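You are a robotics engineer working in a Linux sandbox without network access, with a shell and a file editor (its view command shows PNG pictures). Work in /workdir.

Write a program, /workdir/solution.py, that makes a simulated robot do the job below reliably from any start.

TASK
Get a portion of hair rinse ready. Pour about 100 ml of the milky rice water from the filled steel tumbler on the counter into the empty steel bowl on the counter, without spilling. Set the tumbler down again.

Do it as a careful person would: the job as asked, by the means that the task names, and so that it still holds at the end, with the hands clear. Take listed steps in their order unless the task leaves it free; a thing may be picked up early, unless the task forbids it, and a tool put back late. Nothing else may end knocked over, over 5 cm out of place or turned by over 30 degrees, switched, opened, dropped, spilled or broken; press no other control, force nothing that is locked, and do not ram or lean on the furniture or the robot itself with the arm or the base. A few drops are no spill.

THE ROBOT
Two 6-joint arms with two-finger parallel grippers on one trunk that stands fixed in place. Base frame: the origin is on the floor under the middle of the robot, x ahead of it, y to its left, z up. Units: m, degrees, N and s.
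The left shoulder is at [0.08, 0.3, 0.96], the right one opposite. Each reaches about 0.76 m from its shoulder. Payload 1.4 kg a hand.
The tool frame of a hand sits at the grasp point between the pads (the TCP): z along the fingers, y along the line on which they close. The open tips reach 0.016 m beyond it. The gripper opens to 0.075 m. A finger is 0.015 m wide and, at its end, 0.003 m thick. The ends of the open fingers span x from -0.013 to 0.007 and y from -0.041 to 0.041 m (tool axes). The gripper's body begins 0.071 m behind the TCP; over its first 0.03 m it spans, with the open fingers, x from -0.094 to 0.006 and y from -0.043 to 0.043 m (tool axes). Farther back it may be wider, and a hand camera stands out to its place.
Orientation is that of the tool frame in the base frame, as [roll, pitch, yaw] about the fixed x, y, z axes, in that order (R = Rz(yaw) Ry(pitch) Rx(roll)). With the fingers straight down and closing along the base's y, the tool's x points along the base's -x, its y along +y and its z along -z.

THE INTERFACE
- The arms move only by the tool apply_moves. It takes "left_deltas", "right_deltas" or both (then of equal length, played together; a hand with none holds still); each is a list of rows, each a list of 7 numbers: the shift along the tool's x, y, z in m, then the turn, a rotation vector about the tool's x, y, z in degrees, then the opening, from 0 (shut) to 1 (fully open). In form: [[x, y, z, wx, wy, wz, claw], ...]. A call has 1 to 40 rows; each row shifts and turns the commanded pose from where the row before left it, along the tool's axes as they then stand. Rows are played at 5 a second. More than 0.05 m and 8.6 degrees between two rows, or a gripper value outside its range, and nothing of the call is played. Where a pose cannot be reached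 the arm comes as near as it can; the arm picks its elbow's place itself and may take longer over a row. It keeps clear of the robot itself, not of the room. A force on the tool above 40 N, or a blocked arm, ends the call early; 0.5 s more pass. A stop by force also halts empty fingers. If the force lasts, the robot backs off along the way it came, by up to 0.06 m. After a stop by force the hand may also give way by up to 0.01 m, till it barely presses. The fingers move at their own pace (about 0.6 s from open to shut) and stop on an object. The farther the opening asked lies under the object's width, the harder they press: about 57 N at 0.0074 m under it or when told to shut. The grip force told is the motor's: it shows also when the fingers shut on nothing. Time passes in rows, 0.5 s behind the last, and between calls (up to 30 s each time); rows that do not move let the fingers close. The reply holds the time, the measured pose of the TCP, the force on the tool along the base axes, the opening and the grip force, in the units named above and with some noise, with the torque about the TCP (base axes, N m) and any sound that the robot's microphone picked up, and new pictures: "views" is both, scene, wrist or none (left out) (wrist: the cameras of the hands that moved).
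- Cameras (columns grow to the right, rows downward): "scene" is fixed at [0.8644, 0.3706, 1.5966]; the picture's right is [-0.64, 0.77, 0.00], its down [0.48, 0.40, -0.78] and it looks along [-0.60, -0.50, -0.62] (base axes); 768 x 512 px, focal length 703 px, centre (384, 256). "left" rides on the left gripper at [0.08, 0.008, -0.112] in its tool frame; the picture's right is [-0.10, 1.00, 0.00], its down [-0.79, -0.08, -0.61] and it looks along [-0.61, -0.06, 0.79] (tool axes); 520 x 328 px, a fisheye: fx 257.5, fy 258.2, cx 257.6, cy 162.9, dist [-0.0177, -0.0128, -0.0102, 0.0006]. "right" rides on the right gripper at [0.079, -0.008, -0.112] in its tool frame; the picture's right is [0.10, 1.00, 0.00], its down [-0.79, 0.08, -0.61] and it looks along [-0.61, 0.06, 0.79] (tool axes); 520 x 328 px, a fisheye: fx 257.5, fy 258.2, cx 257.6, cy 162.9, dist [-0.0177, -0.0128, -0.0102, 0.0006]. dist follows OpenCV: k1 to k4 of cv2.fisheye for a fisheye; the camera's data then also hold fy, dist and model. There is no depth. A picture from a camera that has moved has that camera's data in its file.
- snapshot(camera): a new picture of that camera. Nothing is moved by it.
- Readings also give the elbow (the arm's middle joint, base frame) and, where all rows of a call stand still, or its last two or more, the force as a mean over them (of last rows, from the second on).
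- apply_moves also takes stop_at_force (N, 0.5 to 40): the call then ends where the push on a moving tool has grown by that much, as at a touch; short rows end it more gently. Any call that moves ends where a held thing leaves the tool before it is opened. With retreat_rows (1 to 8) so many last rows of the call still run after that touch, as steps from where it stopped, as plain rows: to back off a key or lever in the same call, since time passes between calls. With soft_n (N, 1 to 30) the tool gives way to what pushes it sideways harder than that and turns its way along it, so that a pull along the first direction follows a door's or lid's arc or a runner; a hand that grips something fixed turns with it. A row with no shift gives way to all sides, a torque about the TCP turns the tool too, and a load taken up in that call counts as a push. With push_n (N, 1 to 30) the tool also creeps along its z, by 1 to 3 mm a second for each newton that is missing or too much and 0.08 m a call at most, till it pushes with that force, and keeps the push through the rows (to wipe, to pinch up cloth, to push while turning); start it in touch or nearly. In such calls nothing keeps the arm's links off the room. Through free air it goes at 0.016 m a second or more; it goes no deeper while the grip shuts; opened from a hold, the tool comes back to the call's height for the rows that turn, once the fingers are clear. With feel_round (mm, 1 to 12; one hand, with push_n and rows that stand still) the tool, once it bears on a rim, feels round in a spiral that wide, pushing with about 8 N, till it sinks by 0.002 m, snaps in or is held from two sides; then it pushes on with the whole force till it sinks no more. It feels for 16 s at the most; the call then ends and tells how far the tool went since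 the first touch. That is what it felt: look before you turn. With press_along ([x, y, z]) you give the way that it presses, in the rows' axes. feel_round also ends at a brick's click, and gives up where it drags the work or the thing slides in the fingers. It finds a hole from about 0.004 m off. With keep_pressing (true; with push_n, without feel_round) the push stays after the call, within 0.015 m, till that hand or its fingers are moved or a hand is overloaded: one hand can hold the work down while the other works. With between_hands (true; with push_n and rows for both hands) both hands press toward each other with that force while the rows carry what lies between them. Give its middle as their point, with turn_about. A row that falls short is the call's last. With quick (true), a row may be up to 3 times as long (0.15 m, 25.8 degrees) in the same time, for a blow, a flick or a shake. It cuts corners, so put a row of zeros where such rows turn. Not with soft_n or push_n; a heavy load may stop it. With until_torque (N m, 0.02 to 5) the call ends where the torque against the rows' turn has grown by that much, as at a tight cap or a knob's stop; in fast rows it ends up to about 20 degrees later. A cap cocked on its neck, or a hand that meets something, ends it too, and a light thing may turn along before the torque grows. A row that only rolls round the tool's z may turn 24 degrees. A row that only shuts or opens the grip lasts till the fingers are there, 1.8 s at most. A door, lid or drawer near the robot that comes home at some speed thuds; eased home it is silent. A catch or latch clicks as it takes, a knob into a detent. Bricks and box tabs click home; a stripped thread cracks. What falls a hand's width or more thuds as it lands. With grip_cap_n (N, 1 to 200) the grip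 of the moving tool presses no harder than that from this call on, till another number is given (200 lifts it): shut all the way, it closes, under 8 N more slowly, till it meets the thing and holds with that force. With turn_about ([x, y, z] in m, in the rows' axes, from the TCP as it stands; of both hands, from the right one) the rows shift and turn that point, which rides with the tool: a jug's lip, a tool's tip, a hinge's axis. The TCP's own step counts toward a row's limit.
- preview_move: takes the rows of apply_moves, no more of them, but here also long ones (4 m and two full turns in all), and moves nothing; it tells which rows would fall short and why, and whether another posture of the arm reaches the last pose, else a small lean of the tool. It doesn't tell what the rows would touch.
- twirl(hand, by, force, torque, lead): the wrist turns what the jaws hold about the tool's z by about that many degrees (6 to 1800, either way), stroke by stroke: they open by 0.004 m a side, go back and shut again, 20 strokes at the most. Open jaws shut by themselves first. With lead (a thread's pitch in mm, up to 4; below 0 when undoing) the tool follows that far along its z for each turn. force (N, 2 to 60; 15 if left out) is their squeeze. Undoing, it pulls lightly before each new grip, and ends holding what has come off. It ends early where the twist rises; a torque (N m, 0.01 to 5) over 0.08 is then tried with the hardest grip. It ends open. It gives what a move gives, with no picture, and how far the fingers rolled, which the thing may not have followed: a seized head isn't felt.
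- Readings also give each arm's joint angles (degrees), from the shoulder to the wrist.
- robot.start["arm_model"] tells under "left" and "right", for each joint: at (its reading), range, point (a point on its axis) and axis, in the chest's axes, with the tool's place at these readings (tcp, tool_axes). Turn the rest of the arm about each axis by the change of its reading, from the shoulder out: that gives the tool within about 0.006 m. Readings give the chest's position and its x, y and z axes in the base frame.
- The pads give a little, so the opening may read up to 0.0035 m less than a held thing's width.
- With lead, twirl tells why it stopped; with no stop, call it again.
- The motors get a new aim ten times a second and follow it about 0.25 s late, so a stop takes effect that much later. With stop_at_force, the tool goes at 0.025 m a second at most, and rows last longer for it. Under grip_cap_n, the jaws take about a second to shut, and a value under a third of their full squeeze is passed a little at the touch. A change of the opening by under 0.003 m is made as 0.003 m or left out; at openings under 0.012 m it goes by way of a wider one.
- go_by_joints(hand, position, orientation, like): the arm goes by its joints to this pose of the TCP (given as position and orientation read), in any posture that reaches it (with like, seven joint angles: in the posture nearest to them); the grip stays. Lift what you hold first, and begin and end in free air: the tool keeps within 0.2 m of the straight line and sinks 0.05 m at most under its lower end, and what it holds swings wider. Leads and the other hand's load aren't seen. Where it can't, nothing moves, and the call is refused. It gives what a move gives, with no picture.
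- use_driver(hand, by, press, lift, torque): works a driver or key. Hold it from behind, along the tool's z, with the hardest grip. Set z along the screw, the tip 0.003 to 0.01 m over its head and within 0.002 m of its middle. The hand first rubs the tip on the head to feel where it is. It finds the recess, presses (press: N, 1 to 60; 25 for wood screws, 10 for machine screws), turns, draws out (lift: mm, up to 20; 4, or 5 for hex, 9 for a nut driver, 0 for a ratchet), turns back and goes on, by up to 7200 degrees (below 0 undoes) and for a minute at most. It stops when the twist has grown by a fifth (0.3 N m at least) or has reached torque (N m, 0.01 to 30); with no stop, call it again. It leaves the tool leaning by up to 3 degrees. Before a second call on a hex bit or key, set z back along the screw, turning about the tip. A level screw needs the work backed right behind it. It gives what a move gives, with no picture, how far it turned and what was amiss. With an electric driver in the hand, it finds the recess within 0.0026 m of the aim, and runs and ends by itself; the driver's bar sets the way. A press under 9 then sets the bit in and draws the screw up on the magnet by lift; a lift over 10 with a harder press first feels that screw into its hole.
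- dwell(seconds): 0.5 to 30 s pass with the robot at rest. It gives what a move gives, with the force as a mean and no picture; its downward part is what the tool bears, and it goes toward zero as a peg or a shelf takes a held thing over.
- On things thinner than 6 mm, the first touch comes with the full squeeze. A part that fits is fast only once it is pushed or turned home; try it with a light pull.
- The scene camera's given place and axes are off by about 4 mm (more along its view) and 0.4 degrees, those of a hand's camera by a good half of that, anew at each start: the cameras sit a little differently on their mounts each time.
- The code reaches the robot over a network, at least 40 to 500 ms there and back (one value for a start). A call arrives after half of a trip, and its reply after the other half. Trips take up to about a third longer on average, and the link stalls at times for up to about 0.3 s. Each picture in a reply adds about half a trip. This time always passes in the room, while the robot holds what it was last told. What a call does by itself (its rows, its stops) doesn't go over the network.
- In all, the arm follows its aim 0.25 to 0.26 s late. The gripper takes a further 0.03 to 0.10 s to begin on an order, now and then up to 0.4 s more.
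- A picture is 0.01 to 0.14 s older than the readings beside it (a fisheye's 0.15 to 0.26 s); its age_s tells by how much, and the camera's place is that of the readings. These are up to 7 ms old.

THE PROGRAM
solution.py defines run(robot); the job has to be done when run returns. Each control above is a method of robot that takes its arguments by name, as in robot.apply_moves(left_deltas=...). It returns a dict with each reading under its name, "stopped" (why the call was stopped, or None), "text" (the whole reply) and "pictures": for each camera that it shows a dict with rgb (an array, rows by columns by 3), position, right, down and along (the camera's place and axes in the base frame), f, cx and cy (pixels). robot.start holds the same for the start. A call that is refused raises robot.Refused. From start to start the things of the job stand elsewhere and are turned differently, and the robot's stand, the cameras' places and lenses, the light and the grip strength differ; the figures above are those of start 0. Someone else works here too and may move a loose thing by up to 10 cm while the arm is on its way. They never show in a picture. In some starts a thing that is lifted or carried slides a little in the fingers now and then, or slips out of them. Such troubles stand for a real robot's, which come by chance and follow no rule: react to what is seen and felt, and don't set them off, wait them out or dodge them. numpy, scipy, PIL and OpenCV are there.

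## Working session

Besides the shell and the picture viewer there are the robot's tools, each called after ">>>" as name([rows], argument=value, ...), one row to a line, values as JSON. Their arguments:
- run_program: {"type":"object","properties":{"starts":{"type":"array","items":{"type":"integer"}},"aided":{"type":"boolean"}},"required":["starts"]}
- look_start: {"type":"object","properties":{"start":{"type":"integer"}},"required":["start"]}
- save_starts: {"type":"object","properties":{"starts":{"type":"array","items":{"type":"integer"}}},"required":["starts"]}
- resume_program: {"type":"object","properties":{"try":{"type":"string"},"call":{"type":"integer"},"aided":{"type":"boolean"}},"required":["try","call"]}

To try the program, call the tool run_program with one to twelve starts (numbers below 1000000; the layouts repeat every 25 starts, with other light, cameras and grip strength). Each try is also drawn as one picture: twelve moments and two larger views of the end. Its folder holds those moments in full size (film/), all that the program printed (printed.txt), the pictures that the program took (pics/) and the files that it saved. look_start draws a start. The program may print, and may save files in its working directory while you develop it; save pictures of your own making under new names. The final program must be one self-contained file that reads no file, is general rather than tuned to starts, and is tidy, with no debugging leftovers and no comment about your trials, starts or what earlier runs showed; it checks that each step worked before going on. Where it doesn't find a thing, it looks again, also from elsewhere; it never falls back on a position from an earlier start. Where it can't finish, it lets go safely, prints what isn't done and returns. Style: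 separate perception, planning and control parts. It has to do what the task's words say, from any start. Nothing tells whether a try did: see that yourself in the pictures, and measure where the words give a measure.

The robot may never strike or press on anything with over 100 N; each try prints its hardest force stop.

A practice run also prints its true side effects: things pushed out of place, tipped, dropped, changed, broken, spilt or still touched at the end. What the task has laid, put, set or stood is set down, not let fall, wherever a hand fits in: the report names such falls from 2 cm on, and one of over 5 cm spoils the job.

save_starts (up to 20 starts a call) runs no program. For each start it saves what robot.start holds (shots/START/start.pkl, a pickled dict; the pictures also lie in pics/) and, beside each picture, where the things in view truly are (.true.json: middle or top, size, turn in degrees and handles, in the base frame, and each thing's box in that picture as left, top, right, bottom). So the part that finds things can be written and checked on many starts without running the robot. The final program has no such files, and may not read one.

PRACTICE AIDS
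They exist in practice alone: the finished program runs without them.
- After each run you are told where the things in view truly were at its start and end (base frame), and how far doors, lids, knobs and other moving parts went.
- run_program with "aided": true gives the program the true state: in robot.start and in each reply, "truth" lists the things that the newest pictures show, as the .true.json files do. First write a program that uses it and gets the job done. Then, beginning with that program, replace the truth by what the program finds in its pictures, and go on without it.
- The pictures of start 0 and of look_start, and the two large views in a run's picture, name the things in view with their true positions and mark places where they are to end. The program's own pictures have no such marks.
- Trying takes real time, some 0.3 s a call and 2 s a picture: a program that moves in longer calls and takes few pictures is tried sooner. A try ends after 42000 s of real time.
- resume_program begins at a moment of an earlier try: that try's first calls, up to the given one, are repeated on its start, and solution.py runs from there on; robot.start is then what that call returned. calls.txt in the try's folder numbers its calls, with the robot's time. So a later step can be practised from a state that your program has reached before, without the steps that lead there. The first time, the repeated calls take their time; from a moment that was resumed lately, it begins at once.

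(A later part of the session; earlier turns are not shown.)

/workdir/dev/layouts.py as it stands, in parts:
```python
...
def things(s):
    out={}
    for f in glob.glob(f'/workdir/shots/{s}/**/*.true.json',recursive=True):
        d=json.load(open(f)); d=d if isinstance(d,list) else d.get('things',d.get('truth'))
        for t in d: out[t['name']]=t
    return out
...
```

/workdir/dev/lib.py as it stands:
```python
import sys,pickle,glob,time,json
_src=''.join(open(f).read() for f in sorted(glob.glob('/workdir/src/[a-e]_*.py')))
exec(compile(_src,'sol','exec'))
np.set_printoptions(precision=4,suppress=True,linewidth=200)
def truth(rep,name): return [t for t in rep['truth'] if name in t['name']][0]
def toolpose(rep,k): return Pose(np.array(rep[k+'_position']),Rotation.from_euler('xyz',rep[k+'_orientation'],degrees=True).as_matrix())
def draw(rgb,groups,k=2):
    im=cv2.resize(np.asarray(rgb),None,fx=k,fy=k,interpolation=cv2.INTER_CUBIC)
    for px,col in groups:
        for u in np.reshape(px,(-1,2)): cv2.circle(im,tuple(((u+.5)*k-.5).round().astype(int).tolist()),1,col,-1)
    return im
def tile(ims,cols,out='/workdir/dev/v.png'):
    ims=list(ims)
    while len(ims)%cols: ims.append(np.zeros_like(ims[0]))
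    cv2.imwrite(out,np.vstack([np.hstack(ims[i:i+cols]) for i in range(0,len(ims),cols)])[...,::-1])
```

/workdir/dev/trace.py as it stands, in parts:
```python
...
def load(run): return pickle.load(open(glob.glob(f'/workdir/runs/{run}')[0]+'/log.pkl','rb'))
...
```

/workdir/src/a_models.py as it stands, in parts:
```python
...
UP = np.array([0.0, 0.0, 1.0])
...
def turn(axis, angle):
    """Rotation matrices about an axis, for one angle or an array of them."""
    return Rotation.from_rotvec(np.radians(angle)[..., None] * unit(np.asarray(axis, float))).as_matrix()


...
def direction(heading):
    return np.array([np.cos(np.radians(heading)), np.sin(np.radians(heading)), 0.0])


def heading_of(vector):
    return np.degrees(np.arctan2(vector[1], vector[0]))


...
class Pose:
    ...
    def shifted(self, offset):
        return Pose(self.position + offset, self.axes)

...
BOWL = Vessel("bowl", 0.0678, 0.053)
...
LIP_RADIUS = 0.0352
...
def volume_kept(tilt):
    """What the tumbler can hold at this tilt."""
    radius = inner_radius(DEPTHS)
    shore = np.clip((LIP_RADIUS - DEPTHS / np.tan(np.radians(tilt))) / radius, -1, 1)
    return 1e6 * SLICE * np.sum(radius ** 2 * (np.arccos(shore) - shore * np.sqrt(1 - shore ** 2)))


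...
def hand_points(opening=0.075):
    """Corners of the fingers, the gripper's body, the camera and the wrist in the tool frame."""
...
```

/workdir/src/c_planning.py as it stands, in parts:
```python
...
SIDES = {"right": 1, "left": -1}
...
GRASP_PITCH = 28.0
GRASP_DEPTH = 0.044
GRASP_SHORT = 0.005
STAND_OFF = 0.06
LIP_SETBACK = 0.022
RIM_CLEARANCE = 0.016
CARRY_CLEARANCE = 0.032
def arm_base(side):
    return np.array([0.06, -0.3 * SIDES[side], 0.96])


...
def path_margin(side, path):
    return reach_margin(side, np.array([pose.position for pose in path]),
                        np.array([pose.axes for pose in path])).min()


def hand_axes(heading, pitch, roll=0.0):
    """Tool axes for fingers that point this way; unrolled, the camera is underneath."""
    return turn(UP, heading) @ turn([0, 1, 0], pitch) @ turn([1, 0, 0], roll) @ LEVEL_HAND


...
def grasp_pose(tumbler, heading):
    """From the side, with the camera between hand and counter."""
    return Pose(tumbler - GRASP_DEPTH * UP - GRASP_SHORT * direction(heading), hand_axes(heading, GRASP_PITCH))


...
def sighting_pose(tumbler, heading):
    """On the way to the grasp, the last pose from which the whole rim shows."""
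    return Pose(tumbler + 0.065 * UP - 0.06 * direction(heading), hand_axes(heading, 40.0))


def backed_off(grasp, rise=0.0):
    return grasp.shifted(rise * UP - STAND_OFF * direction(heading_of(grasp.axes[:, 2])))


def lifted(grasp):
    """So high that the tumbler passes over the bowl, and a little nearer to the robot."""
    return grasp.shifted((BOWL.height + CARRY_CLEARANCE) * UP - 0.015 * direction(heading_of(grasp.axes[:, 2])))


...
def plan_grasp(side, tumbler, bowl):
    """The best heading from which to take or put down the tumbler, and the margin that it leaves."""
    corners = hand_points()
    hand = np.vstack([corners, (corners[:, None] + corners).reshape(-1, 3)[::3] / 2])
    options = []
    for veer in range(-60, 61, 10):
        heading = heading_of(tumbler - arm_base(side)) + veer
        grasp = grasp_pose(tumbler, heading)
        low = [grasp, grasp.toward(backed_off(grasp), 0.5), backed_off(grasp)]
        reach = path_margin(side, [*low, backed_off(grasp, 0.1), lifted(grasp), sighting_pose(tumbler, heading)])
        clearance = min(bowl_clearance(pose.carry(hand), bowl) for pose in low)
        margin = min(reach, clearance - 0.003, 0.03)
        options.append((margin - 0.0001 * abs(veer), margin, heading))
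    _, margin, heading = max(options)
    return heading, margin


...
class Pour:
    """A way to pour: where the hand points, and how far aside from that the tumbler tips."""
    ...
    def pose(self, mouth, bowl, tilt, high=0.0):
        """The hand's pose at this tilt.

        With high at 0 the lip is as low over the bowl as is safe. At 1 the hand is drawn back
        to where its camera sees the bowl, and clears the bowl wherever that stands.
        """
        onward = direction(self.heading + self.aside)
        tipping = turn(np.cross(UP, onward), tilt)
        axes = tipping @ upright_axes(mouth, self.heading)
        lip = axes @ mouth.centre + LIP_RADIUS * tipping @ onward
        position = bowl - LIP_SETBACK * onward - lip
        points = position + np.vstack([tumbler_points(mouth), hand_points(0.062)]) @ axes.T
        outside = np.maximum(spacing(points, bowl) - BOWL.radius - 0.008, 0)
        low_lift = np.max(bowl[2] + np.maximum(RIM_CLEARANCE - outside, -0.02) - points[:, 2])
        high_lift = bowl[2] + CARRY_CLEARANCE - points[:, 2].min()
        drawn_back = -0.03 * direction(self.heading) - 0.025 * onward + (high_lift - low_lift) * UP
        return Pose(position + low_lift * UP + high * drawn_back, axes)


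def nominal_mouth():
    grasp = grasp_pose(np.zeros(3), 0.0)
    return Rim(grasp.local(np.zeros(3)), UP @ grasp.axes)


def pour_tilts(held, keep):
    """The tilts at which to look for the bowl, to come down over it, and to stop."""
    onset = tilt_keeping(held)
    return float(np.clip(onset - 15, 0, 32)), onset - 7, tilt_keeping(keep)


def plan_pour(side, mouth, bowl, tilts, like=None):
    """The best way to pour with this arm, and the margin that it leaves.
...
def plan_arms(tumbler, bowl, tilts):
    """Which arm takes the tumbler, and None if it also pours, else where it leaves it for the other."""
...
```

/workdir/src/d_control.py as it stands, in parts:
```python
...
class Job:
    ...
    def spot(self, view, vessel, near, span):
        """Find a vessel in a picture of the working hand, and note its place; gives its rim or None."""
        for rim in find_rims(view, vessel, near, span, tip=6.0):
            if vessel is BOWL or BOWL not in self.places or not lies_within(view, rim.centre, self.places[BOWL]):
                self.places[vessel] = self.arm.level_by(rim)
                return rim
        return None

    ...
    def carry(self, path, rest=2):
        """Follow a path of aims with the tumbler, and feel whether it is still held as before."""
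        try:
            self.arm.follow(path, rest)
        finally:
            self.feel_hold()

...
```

View /workdir/dev/v.png

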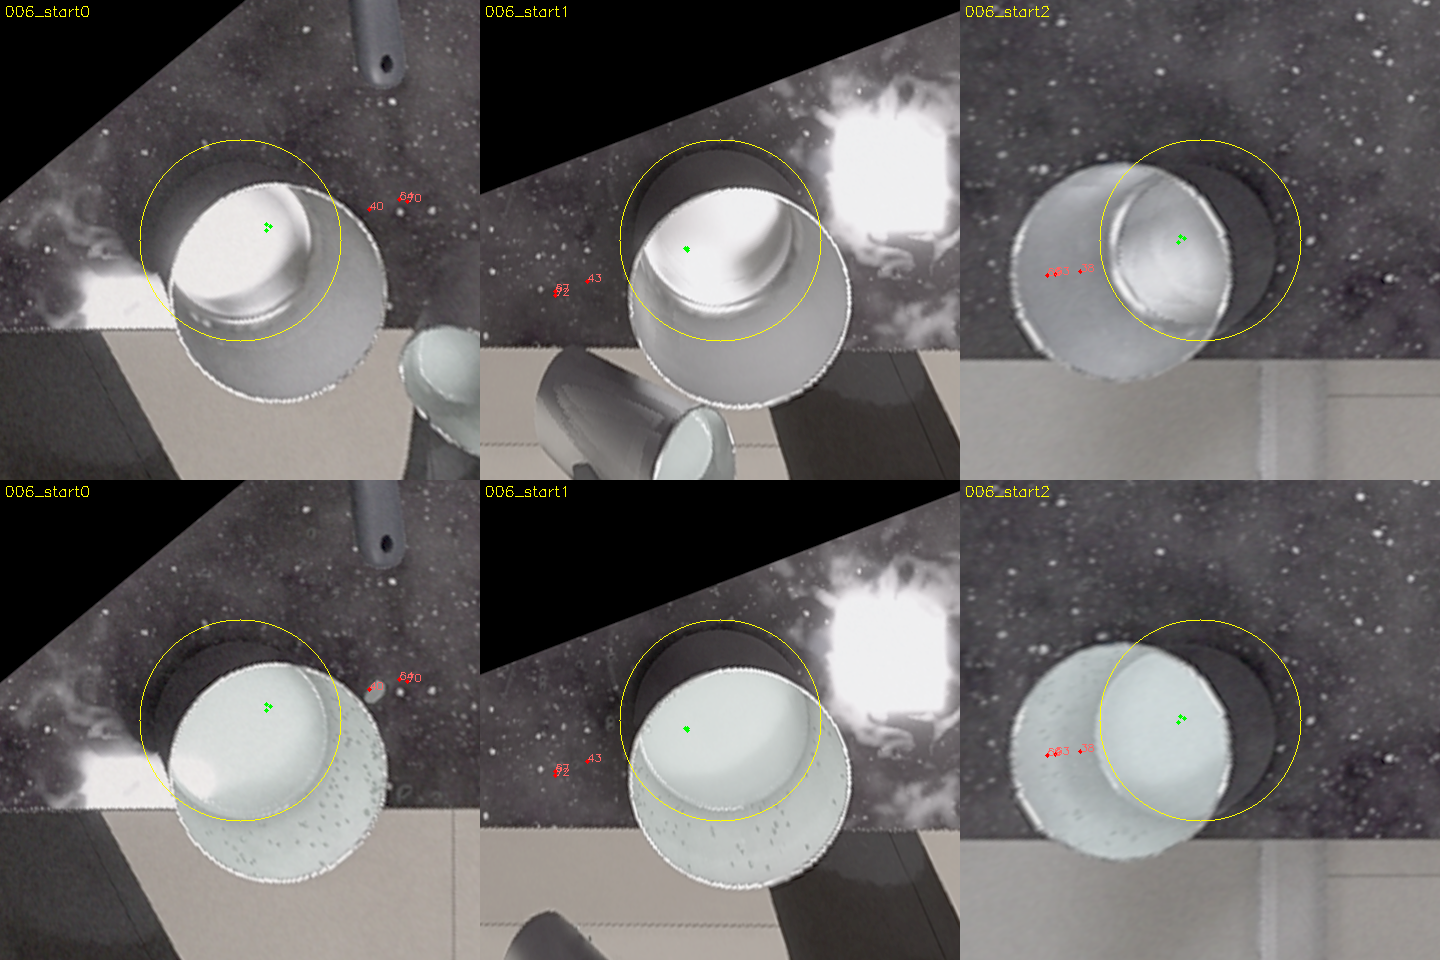

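```bash
cd /workdir/dev; python3 trace.py 006_start2 14 999 | grep -v inspect; cat ../runs/006_start2/printed.txt
```

```text
14 31s take/scan_scene r [ 561 -174 1034] w75.0 Fz2 T [0.617, -0.159, 0.928] 0 dB [ 4  0 -2]
15 36s take r [ 557 -172  938] w75.0 Fz3 T [0.617, -0.159, 0.928] 0 dB [ 4  0 -2]
16 36s take r [ 557 -172  938] w75.0 Fz3 T [0.617, -0.159, 0.928] 0 dB [ 4  0 -2]
17 38s take r [ 565 -169  926] w75.0 Fz0 T [0.617, -0.159, 0.928] 0 dB [ 4  0 -2]
18 39s take r [ 585 -163  931] w75.0 Fz1 T [0.617, -0.159, 0.928] 0 dB [ 4  0 -2]
19 41s take r [ 612 -155  931] w75.0 Fz0 T [0.617, -0.159, 0.928] 0 dB [ 4  0 -2]
20 43s take/grip r [ 610 -155  929] w61.5 Fz0 T [0.618, -0.156, 0.928] 1 dB [ 4  0 -2]
21 46s take r [ 602 -158  933] w61.5 Fz-5 tilt 4.5 true 5 dpos [ 3 -1  1] dB [ 4  0 -2]
22 48s take r [ 602 -158 1026] w0.0 Fz0 tilt 2.6 true 0 dpos [ -5   1 -94] dB [ 4  0 -2] STOP stopped in row 7 (right hand): the held thing left the tool; the commanded pose is now the measured one
23 50s make_safe r [ 601 -158 1026] w0.0 Fz-2 T [0.601, -0.156, 0.928] 0 dB [ 4  0 -2]
24 52s make_safe/grip r [ 601 -159 1026] w75.0 Fz-1 T [0.6, -0.157, 0.928] 0 dB [ 4  0 -2]
29 66s take r [ 541 -169 1031] w75.0 Fz0 T [0.6, -0.156, 0.928] 0 dB [ 3  0 -2]
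30 66s take r [ 541 -169 1031] w75.0 Fz0 T [0.6, -0.156, 0.928] 0 dB [ 3  0 -2]
31 66s take/scan_scene r [ 541 -169 1031] w75.0 Fz0 T [0.6, -0.157, 0.928] 0 dB [ 3  0 -2]
32 71s take r [ 536 -169  936] w75.0 Fz2 T [0.6, -0.157, 0.928] 0 dB [ 3  0 -2]
33 71s take r [ 536 -169  936] w75.0 Fz2 T [0.6, -0.156, 0.928] 0 dB [ 3  0 -2]
34 72s take r [ 542 -168  926] w75.0 Fz1 T [0.6, -0.156, 0.928] 0 dB [ 3  0 -2]
35 74s take r [ 565 -160  934] w75.0 Fz-2 T [0.601, -0.157, 0.928] 0 dB [ 3  0 -2]
36 76s take r [ 592 -153  931] w75.0 Fz-0 T [0.6, -0.157, 0.928] 0 dB [ 3  0 -2]
37 78s take/grip r [ 593 -154  932] w62.0 Fz0 T [0.6, -0.153, 0.928] 0 dB [ 3  0 -2]
38 80s take r [ 583 -155  935] w62.0 Fz-4 tilt 4.6 true 5 dpos [ 5 -1 -3] dB [ 3  0 -2]
39 83s take r [ 576 -157 1013] w62.0 Fz-4 tilt 0.8 true 1 dpos [ 5  0 -2] dB [ 3  0 -2]
40 86s put_down r [ 580  -48 1030] w62.0 Fz-2 tilt 1.5 true 1 dpos [ 5  0 -2] dB [ 3  0 -2]
41 88s put_down r [596 -38 968] w62.0 Fz-0 tilt 0.5 true 1 dpos [ 4 -1 -2] dB [ 3  0 -2]
42 90s put_down r [596 -38 943] w62.0 Fz-0 tilt 0.5 true 1 dpos [ 4  0 -2] dB [ 3  0 -2]
43 92s put_down r [595 -38 940] w62.0 Fz-1 tilt 0.5 true 1 dpos [ 4  0 -2] dB [ 3  0 -2]
44 93s put_down r [596 -38 934] w62.0 Fz0 tilt 0.5 true 1 dpos [ 5  0 -2] dB [ 3  0 -2]
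45 94s put_down r [596 -37 933] w62.0 Fz1 tilt 1.0 true 1 dpos [ 5  0 -2] dB [ 3  0 -2]
46 96s put_down r [596 -38 932] w62.0 Fz3 tilt 1.0 true 1 dpos [ 5  0 -1] dB [ 3  0 -2]
47 99s put_down/grip r [596 -39 933] w75.0 Fz0 tilt 1.1 true 0 dpos [ 5  0 -1] dB [ 3  0 -2]
48 102s put_down/back_away r [ 541  -64 1025] w75.0 Fz-3 T [0.604, -0.037, 0.928] 0 dB [ 3  0 -2]
49 108s use r [ 287 -457 1091] w75.0 Fz-4 T [0.604, -0.037, 0.928] 0 dB [ 3  0 -2]
54 122s take l [ 554   -4 1047] w75.0 Fz1 T [0.604, -0.037, 0.928] 0 dB [1 0 1]
55 122s take l [ 554   -4 1047] w75.0 Fz1 T [0.604, -0.037, 0.928] 0 dB [1 0 1]
56 122s take/scan_scene l [ 554   -4 1047] w75.0 Fz1 T [0.604, -0.037, 0.928] 0 dB [1 0 1]
57 127s take l [548  -4 949] w75.0 Fz2 T [0.604, -0.037, 0.928] 0 dB [1 0 1]
58 127s take l [548  -4 949] w75.0 Fz2 T [0.604, -0.037, 0.928] 0 dB [1 0 1]
59 129s take l [551 -10 924] w75.0 Fz0 T [0.604, -0.037, 0.928] 0 dB [1 0 1]
60 130s take l [571 -24 936] w75.0 Fz1 T [0.604, -0.037, 0.928] 0 dB [1 0 1]
61 132s take l [593 -36 933] w75.0 Fz-0 T [0.604, -0.037, 0.928] 0 dB [1 0 1]
62 135s take/grip l [594 -35 933] w61.2 Fz1 T [0.602, -0.04, 0.928] 0 dB [1 0 1]
63 137s take l [590 -31 936] w61.2 Fz-3 tilt 3.5 true 4 dpos [ 3 -4 -2] dB [1 0 1]
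64 140s take l [ 580  -21 1006] w61.2 Fz-4 tilt 2.7 true 3 dpos [ 4 -4 -2] dB [1 0 1]
65 146s pour/approach_bowl l [ 534  268 1021] w61.2 Fz-1 tilt 26.7 true 26 dpos [ 3 -6  0] dB [1 0 1]
66 146s pour/approach_bowl/see_bowl l [ 534  268 1021] w61.2 Fz-1 tilt 26.7 true 26 dpos [ 3 -6  0] dB [1 0 1]
67 149s pour l [ 569  249 1014] w61.2 Fz-3 tilt 37.3 true 37 dpos [ 3 -5  2] dB [-1 -2  0]
68 149s pour/see_bowl l [ 569  249 1014] w61.2 Fz-3 tilt 37.3 true 37 dpos [ 3 -5  2] dB [-1 -2  0]
69 152s pour l [573 243 996] w61.2 Fz-3 tilt 38.6 true 38 dpos [ 3 -5  2] dB [ 0 -1  1]
70 158s pour l [574 242 989] w60.2 Fz-1 tilt 62.5 true 63 dpos [ 5 -9  3] dB [ 0 -1  1]
71 161s pour l [574 244 986] w60.0 Fz-2 tilt 68.5 true 69 dpos [  6 -10   3] dB [ 0 -1  1]
72 163s pour l [574 244 986] w60.0 Fz-2 tilt 68.5 true 69 dpos [  6 -10   3] dB [ 0 -1  1]
73 167s pour l [ 570  246 1004] w58.7 Fz-3 tilt 40.0 true 43 dpos [  8 -11   5] dB [ 0 -1  1]
74 169s pour l [ 538  276 1024] w58.7 Fz0 tilt 30.1 true 33 dpos [ 8 -9  5] dB [ 0 -1  1]
75 174s put_down l [ 581  -21 1042] w58.7 Fz-4 tilt 1.0 true 4 dpos [ 8 -3  5] dB [ 0 -1  1]
76 177s put_down l [595 -42 974] w58.7 Fz1 tilt 0.6 true 3 dpos [ 8 -2  5] dB [ 0 -1  1]
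77 180s put_down l [592 -39 942] w58.7 Fz1 tilt 0.3 true 4 dpos [ 8 -4  5] dB [ 0 -1  1]
78 181s put_down l [592 -39 941] w58.7 Fz1 tilt 0.3 true 3 dpos [ 8 -4  5] dB [ 0 -1  1]
79 182s put_down l [592 -39 935] w58.7 Fz1 tilt 0.3 true 3 dpos [ 9 -3  5] dB [ 0 -1  1]
80 184s put_down l [592 -39 932] w58.7 Fz1 tilt 0.3 true 3 dpos [ 8 -4  5] dB [ 0 -1  1]
81 185s put_down l [593 -40 929] w58.7 Fz0 tilt 0.3 true 3 dpos [ 8 -3  5] dB [ 0 -1  1]
82 186s put_down l [594 -41 928] w58.7 Fz1 tilt 0.9 true 3 dpos [ 9 -3  6] dB [ 0 -1  1]
83 188s put_down l [592 -44 932] w58.7 Fz-1 tilt 1.2 true 4 dpos [ 9 -2  5] dB [ 0 -1  1]
84 190s put_down/grip l [592 -44 932] w74.7 Fz-0 tilt 1.3 true 0 dpos [ 9 -1  2] dB [ 0 -1  1]
85 194s put_down/back_away l [ 545   -9 1033] w74.7 Fz-2 T [0.604, -0.048, 0.928] 0 dB [ 0 -1  1]
91 216s use l [ 294  464 1075] w74.7 Fz0 T [0.604, -0.048, 0.928] 0 dB [ 0 -1  1]
The tumbler holds 145 ml.
Starting over: the tumbler slipped from the fingers.
The tumbler holds 44 ml.
Done: about 101 ml are in the bowl, and the tumbler stands on the counter.
```

```bash
cd /workdir/dev; python3 trace.py 006_start1 14 999 | grep -v inspect; cat layouts.py; cat t_plan.py
```

```text
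14 28s take/scan_scene l [ 383   68 1032] w75.0 Fz2 T [0.439, 0.068, 0.928] 0 dB [ 3 -2  4]
15 32s take l [372  68 930] w75.0 Fz1 T [0.439, 0.068, 0.928] 0 dB [ 3 -2  4]
16 32s take l [372  68 930] w75.0 Fz1 T [0.439, 0.068, 0.928] 0 dB [ 3 -2  4]
17 34s take l [388  70 914] w75.0 Fz0 T [0.439, 0.068, 0.928] 0 dB [ 3 -2  4]
18 35s take l [410  68 918] w75.0 Fz1 T [0.439, 0.068, 0.928] 0 dB [ 3 -2  4]
19 37s take l [437  74 918] w75.0 Fz0 T [0.439, 0.068, 0.928] 0 dB [ 3 -2  4]
20 39s take/grip l [438  73 918] w61.7 Fz0 T [0.439, 0.067, 0.928] 0 dB [ 3 -2  4]
21 42s take l [437  74 933] w61.7 Fz-4 tilt 3.1 true 3 dpos [-3 -8 11] dB [ 3 -2  4]
22 44s take l [ 429   69 1004] w61.7 Fz-5 tilt 0.9 true 1 dpos [-3 -7 11] dB [ 3 -2  4]
23 50s pour/approach_bowl l [ 384  321 1036] w61.7 Fz0 tilt 29.2 true 31 dpos [ 0 -1  9] dB [ 3 -2  4]
24 50s pour/approach_bowl/see_bowl l [ 384  321 1036] w61.7 Fz0 tilt 29.2 true 31 dpos [ 0 -1  9] dB [ 3 -2  4]
25 53s pour l [420 300 984] w61.7 Fz-0 tilt 41.2 true 43 dpos [0 0 8] dB [-2 -2 16]
26 53s pour/see_bowl l [420 300 984] w61.7 Fz-0 tilt 41.2 true 43 dpos [0 0 8] dB [-2 -2 16]
27 56s pour l [426 297 975] w61.7 Fz0 tilt 41.2 true 43 dpos [0 0 9] dB [-3 -2 15]
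28 62s pour l [429 297 967] w61.6 Fz-2 tilt 66.1 true 67 dpos [-3  0  6] dB [-3 -2 15]
29 65s pour l [429 295 972] w61.6 Fz-2 tilt 71.3 true 72 dpos [-4 -1  7] dB [-3 -2 15]
30 66s pour l [429 295 972] w61.6 Fz-2 tilt 71.3 true 72 dpos [-4 -1  7] dB [-3 -2 15]
31 70s pour l [428 296 991] w61.6 Fz0 tilt 43.8 true 45 dpos [ 0 -3  9] dB [-3 -2 15]
32 72s pour l [ 394  324 1013] w61.6 Fz2 tilt 31.1 true 33 dpos [ 1 -1 10] dB [-3 -2 15]
33 77s put_down l [414  81 990] w61.6 Fz-2 tilt 1.5 true 1 dpos [-2 -7 13] dB [-3 -2 15]
34 79s put_down l [437  72 958] w61.6 Fz0 tilt 1.3 true 1 dpos [-4 -8 14] dB [-3 -2 15]
35 81s put_down l [436  75 929] w61.6 Fz2 tilt 0.1 true 0 dpos [-3 -8 13] dB [-3 -2 15]
36 82s put_down l [435  75 924] w61.6 Fz1 tilt 0.1 true 0 dpos [-3 -8 13] dB [-3 -2 15]
37 84s put_down l [435  74 919] w61.6 Fz2 tilt 0.2 true 0 dpos [-2 -7 13] dB [-3 -2 15]
38 85s put_down l [435  75 916] w61.6 Fz2 tilt 0.1 true 0 dpos [-3 -8 13] dB [-3 -2 15]
39 86s put_down l [437  74 916] w61.6 Fz2 tilt 0.8 true 1 dpos [-3 -8 14] dB [-3 -2 15]
40 88s put_down l [433  75 916] w61.6 Fz-0 tilt 0.9 true 1 dpos [-2 -7 14] dB [-3 -2 15]
41 90s put_down/grip l [431  77 913] w75.0 Fz-1 tilt 0.5 true 0 dpos [ 0 -9 17] dB [-3 -2 15]
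42 94s put_down/back_away l [ 376   74 1037] w75.0 Fz-3 T [0.436, 0.068, 0.928] 0 dB [-3 -2 15]
49 118s use l [ 295  458 1119] w75.0 Fz-4 T [0.436, 0.068, 0.928] 0 dB [-3 -2 15]
import json,glob,numpy as np
def things(s):
    out={}
    for f in glob.glob(f'/workdir/shots/{s}/**/*.true.json',recursive=True):
        d=json.load(open(f)); d=d if isinstance(d,list) else d.get('things',d.get('truth'))
        for t in d: out[t['name']]=t
    return out
if __name__=='__main__':
    for s in range(25):
        t=things(s); T=np.array(t['steel tumbler']['centre'][:2]); B=np.array(t['steel bowl']['centre'][:2])
        f=lambda p:'R%.3f L%.3f'%(np.hypot(*(p-[.06,-.3])),np.hypot(*(p-[.06,.3])))
        print(s,T,f(T),'|',B,f(B),'| sep %.3f'%np.hypot(*(T-B)),[(k,v['centre'][:2]) for k,v in t.items() if k in('saucepan',)])
from lib import *
from layouts import things
import kin
st=pickle.load(open('/workdir/shots/0/start.pkl','rb'))
cam={}
for k in SIDES:
    v=View(st['pictures'][k]); tp=toolpose(st,k); cam[k]=Pose(tp.local(v.eye),tp.axes.T@v.axes)
rng=np.random.default_rng(0)
P=rng.uniform([.3,-.3,.9],[.7,.3,1.1],(500,3)); A=hand_axes(rng.uniform(-50,50,500),rng.uniform(0,80,500),rng.uniform(-90,90,500))
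for k in SIDES:
    q,sl=kin.ik(k,P,A); print(np.abs(np.minimum(np.minimum(q-kin.LO,kin.HI-q).min(-1)*.0015,sl)-reach_margin(k,P,A)).max())
for s in range(25):
    t=things(s); T=np.r_[t['steel tumbler']['centre'][:2],.975]; B=np.r_[t['steel bowl']['centre'][:2],.933]
    t0=time.time(); k,spot=plan_arms(T,B,30,72); dt=time.time()-t0
    o=f'{s:2d} {k[0]} {spot} {dt:.1f}s'
    for kk in SIDES:
        h,m=plan_grasp(kk,T,B); p,mp=plan_pour(kk,nominal_mouth(),B,30,72); o+=f' | {kk[0]} g {h-heading_of(T-arm_base(kk)):.0f} {m*1000:.0f} p {p.heading-heading_of(B-arm_base(kk)):.0f} {p.aside} {mp*1000:.0f}'
    prev=ready_pose(k,0)
    for e,D in((42,.21),(60,.15)):
        t0=time.time(); v=viewpoint(k,cam[k],T,e,D); c=v.carry(cam[k].position)-T
        o+=f' | e {np.degrees(np.arcsin(unit(c)[2])):.0f} D {np.linalg.norm(c):.2f} roll {np.degrees(np.arctan2(v.axes[2,1],-v.axes[2,0])):.0f} n {len(free_route(k,prev,v))}'; prev=v
    o+=f' n {len(free_route(k,prev,sighting_pose(T,plan_grasp(k,T,B)[0])))}'
    print(o)
p=Pour(0,60); m=nominal_mouth()
for th in(30,40,45,50,55,60,65,70,75):
    P=p.pose(m,np.zeros(3),th); print(th,'lip',(P.carry(m.centre)+LIP_RADIUS*turn(np.cross(UP,direction(60)),th)@direction(60))*1000,'tcp',P.position*1000,round(volume_kept(th),1))
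print([(d,round(volume_under(d),1)) for d in(.02,.025,.03,.0345,.035,.0367,.04,.0675,.0685,.071)])
```

```bash
cd /workdir; cp -r src src_v6; python3 - <<'EOF'
import re
p='src/c_planning.py'; s=open(p).read()
s=s.replace("GRASP_SHORT = 0.005\n","").replace("LIP_SETBACK = 0.022\n","")
s=s.replace("Pose(tumbler - GRASP_DEPTH * UP - GRASP_SHORT * direction(heading), hand_axes(heading, GRASP_PITCH))","Pose(tumbler - GRASP_DEPTH * UP, hand_axes(heading, GRASP_PITCH))")
s=s.replace('''def lifted(grasp):
    """So high that the tumbler passes over the bowl, and a little nearer to the robot."""
    return grasp.shifted((BOWL.height + CARRY_CLEARANCE) * UP - 0.015 * direction(heading_of(grasp.axes[:, 2])))
''','''def lifted(side, grasp):
    """So high that the tumbler passes over the bowl; drawn in only if the arm is nearly stretched."""
    above = grasp.shifted((BOWL.height + CARRY_CLEARANCE) * UP)
    drawn_in = np.clip(0.025 - path_margin(side, [above]), 0, 0.02)
    return above.shifted(-drawn_in * direction(heading_of(grasp.axes[:, 2])))


def taking_weight(aim):
    """The aim that just raises the tumbler; it allows for the soft joints giving under the load."""
    heading = heading_of(aim.axes[:, 2])
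    return Pose(aim.position + 0.035 * UP + 0.006 * direction(heading), turn(direction(heading - 90), 3.0) @ aim.axes)
''')
s=s.replace("backed_off(grasp, 0.1), lifted(grasp), sighting_pose(tumbler, heading)])","backed_off(grasp, 0.1), lifted(side, grasp),\n                                   sighting_pose(tumbler, heading)])")
s=s.replace('''        With high at 0 the lip is as low over the bowl as is safe. At 1 the hand is drawn back
        to where its camera sees the bowl, and clears the bowl wherever that stands.
''','''        With high at 0 the lip is as low over the bowl as is safe. While the wall is steep, the
        first liquid may run down it, so the foot is kept over the bowl too. With high at 1 the
        hand is drawn back to where its camera sees the bowl, and clears it wherever it stands.
''')
s=s.replace("        position = bowl - LIP_SETBACK * onward - lip\n","        past_middle = np.interp(tilt, [52, 68], [0.02, -0.005])\n        position = bowl + past_middle * onward - lip\n")
s=s.replace("drawn_back = -0.03 * direction(self.heading) - 0.025 * onward + (high_lift - low_lift) * UP","drawn_back = (high_lift - low_lift) * UP - 0.03 * direction(self.heading) - (0.047 + past_middle) * onward")
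open(p,'w').write(s)
EOF
cd dev; cat > t_plan.py <<'EOF'
from lib import *
from layouts import things
tilts=pour_tilts(140,40)
for s in range(25):
    t=things(s); T=np.r_[t['steel tumbler']['centre'][:2],.975]; B=np.r_[t['steel bowl']['centre'][:2],.933]
    t0=time.time(); k,spot=plan_arms(T,B,tilts); dt=time.time()-t0
    o=f'{s:2d} T{T[:2]} B{B[:2]} {k[0]} {None if spot is None else spot[:2]} {dt:.1f}s'
    for kk in SIDES:
        h,m=plan_grasp(kk,T,B); p,mp=plan_pour(kk,nominal_mouth(),B,tilts); o+=f' | {kk[0]} g {h-heading_of(T-arm_base(kk)):.0f} {m*1000:.0f} p {p.heading-heading_of(B-arm_base(kk)):.0f} {p.aside} {mp*1000:.0f}'
    print(o)
p=Pour(0,60); m=nominal_mouth()
for th in(30,40,45,50,55,60,65,70,75):
    P=p.pose(m,np.zeros(3),th); R=turn(np.cross(UP,direction(60)),th); lip=P.carry(m.centre)+LIP_RADIUS*R@direction(60); foot=P.carry(m.centre)-.095*R@UP+.0253*R@direction(60)
    print(th,'lip',round(lip@direction(60)*1000),round(lip[2]*1000),'foot',round(foot@direction(60)*1000),round(foot[2]*1000),'hand low',round(P.carry(hand_points(.062))[:,2].min()*1000),round(volume_kept(th),1))
EOF
python3 t_plan.py
```

```text
 0 T[ 0.466 -0.148] B[0.431 0.015] r None 0.4s | r g 0 30 p 0 60 30 | l g 30 20 p 0 -60 30
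 1 T[0.439 0.068] B[0.454 0.221] l None 0.4s | r g 0 30 p 20 72 23 | l g 20 30 p 0 -60 30
 2 T[ 0.617 -0.159] B[0.597 0.171] r [ 0.6085 -0.0193] 0.6s | r g 0 30 p 20 72 -33 | l g 0 -39 p 0 -60 30
 3 T[ 0.424 -0.187] B[0.418 0.097] r None 0.4s | r g -10 29 p 0 60 30 | l g 0 30 p 0 -60 30
 4 T[ 0.523 -0.151] B[0.527 0.176] l None 0.4s | r g 0 30 p 20 72 11 | l g 0 26 p 0 -60 30
 5 T[ 0.444 -0.19 ] B[ 0.564 -0.008] r None 0.4s | r g 0 30 p 0 60 30 | l g 0 30 p -10 -60 30
 6 T[ 0.594 -0.1  ] B[0.604 0.122] r [ 0.5967 -0.0401] 0.5s | r g 0 30 p 20 72 -9 | l g 0 8 p 0 -60 30
 7 T[ 0.518 -0.184] B[0.571 0.171] r [ 0.5269 -0.1247] 0.5s | r g 0 30 p 20 72 -15 | l g 0 9 p 0 -60 30
 8 T[ 0.575 -0.099] B[0.595 0.049] r None 0.4s | r g 0 30 p 10 72 30 | l g 10 16 p -10 -60 30
 9 T[ 0.473 -0.17 ] B[0.395 0.213] r None 0.4s | r g 0 30 p 20 60 30 | l g 0 30 p 0 -60 30
10 T[ 0.523 -0.184] B[0.527 0.147] r None 0.4s | r g 0 30 p 20 72 30 | l g 0 6 p 0 -60 30
11 T[ 0.586 -0.221] B[0.585 0.18 ] r [ 0.5856 -0.061 ] 0.6s | r g 0 30 p 20 72 -30 | l g 0 -55 p 0 -60 30
12 T[ 0.512 -0.157] B[0.614 0.146] l None 0.4s | r g 0 30 p 20 72 -30 | l g 0 29 p 0 -60 30
13 T[0.361 0.131] B[0.401 0.296] l None 0.5s | r g 0 30 p 20 72 -7 | l g 30 30 p 0 -60 30
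14 T[ 0.492 -0.116] B[0.68  0.133] l None 0.4s | r g 0 30 p 20 72 -72 | l g 0 30 p -10 -72 29
15 T[ 0.586 -0.188] B[0.594 0.193] r [ 0.5889 -0.048 ] 0.6s | r g 0 30 p 20 72 -45 | l g 0 -35 p 0 -60 30
16 T[ 0.484 -0.02 ] B[0.445 0.149] r None 0.4s | r g 0 30 p 10 60 30 | l g 30 30 p 0 -60 30
17 T[ 0.631 -0.14 ] B[0.507 0.173] r None 0.4s | r g 0 30 p 20 72 26 | l g 0 -38 p 0 -60 30
18 T[ 0.555 -0.361] B[ 0.458 -0.027] r None 0.7s | r g 0 30 p 0 60 30 | l g 0 -132 p 0 -60 30
19 T[ 0.583 -0.187] B[0.466 0.041] r None 0.4s | r g 0 30 p 0 60 30 | l g 0 -33 p 0 -60 30
20 T[ 0.461 -0.126] B[0.451 0.123] r None 0.5s | r g 0 30 p 0 60 30 | l g 0 30 p 0 -60 30
21 T[0.454 0.014] B[0.443 0.279] l None 0.4s | r g 0 30 p 20 72 -14 | l g 0 30 p 0 -60 30
22 T[ 0.606 -0.095] B[0.572 0.127] r [ 0.5969 -0.0357] 0.5s | r g 0 30 p 20 72 11 | l g 0 2 p 0 -60 30
23 T[ 0.554 -0.208] B[0.516 0.152] r None 0.4s | r g 0 30 p 10 72 29 | l g 0 -27 p 0 -60 30
24 T[ 0.473 -0.349] B[0.503 0.044] r None 0.5s | r g 0 30 p 0 60 30 | l g 0 -81 p 0 -60 30
30 lip 20 93 foot -36 16 hand low 43 187.3
40 lip 20 82 foot -49 16 hand low 38 160.5
45 lip 20 76 foot -54 16 hand low 35 144.9
50 lip 20 69 foot -59 16 hand low 32 127.2
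55 lip 15 62 foot -68 16 hand low 29 106.7
60 lip 7 51 foot -80 12 hand low 23 82.5
65 lip 0 42 foot -91 10 hand low 18 58.1
70 lip -5 35 foot -98 12 hand low 16 36.1
75 lip -5 31 foot -99 16 hand low 16 17.8
```

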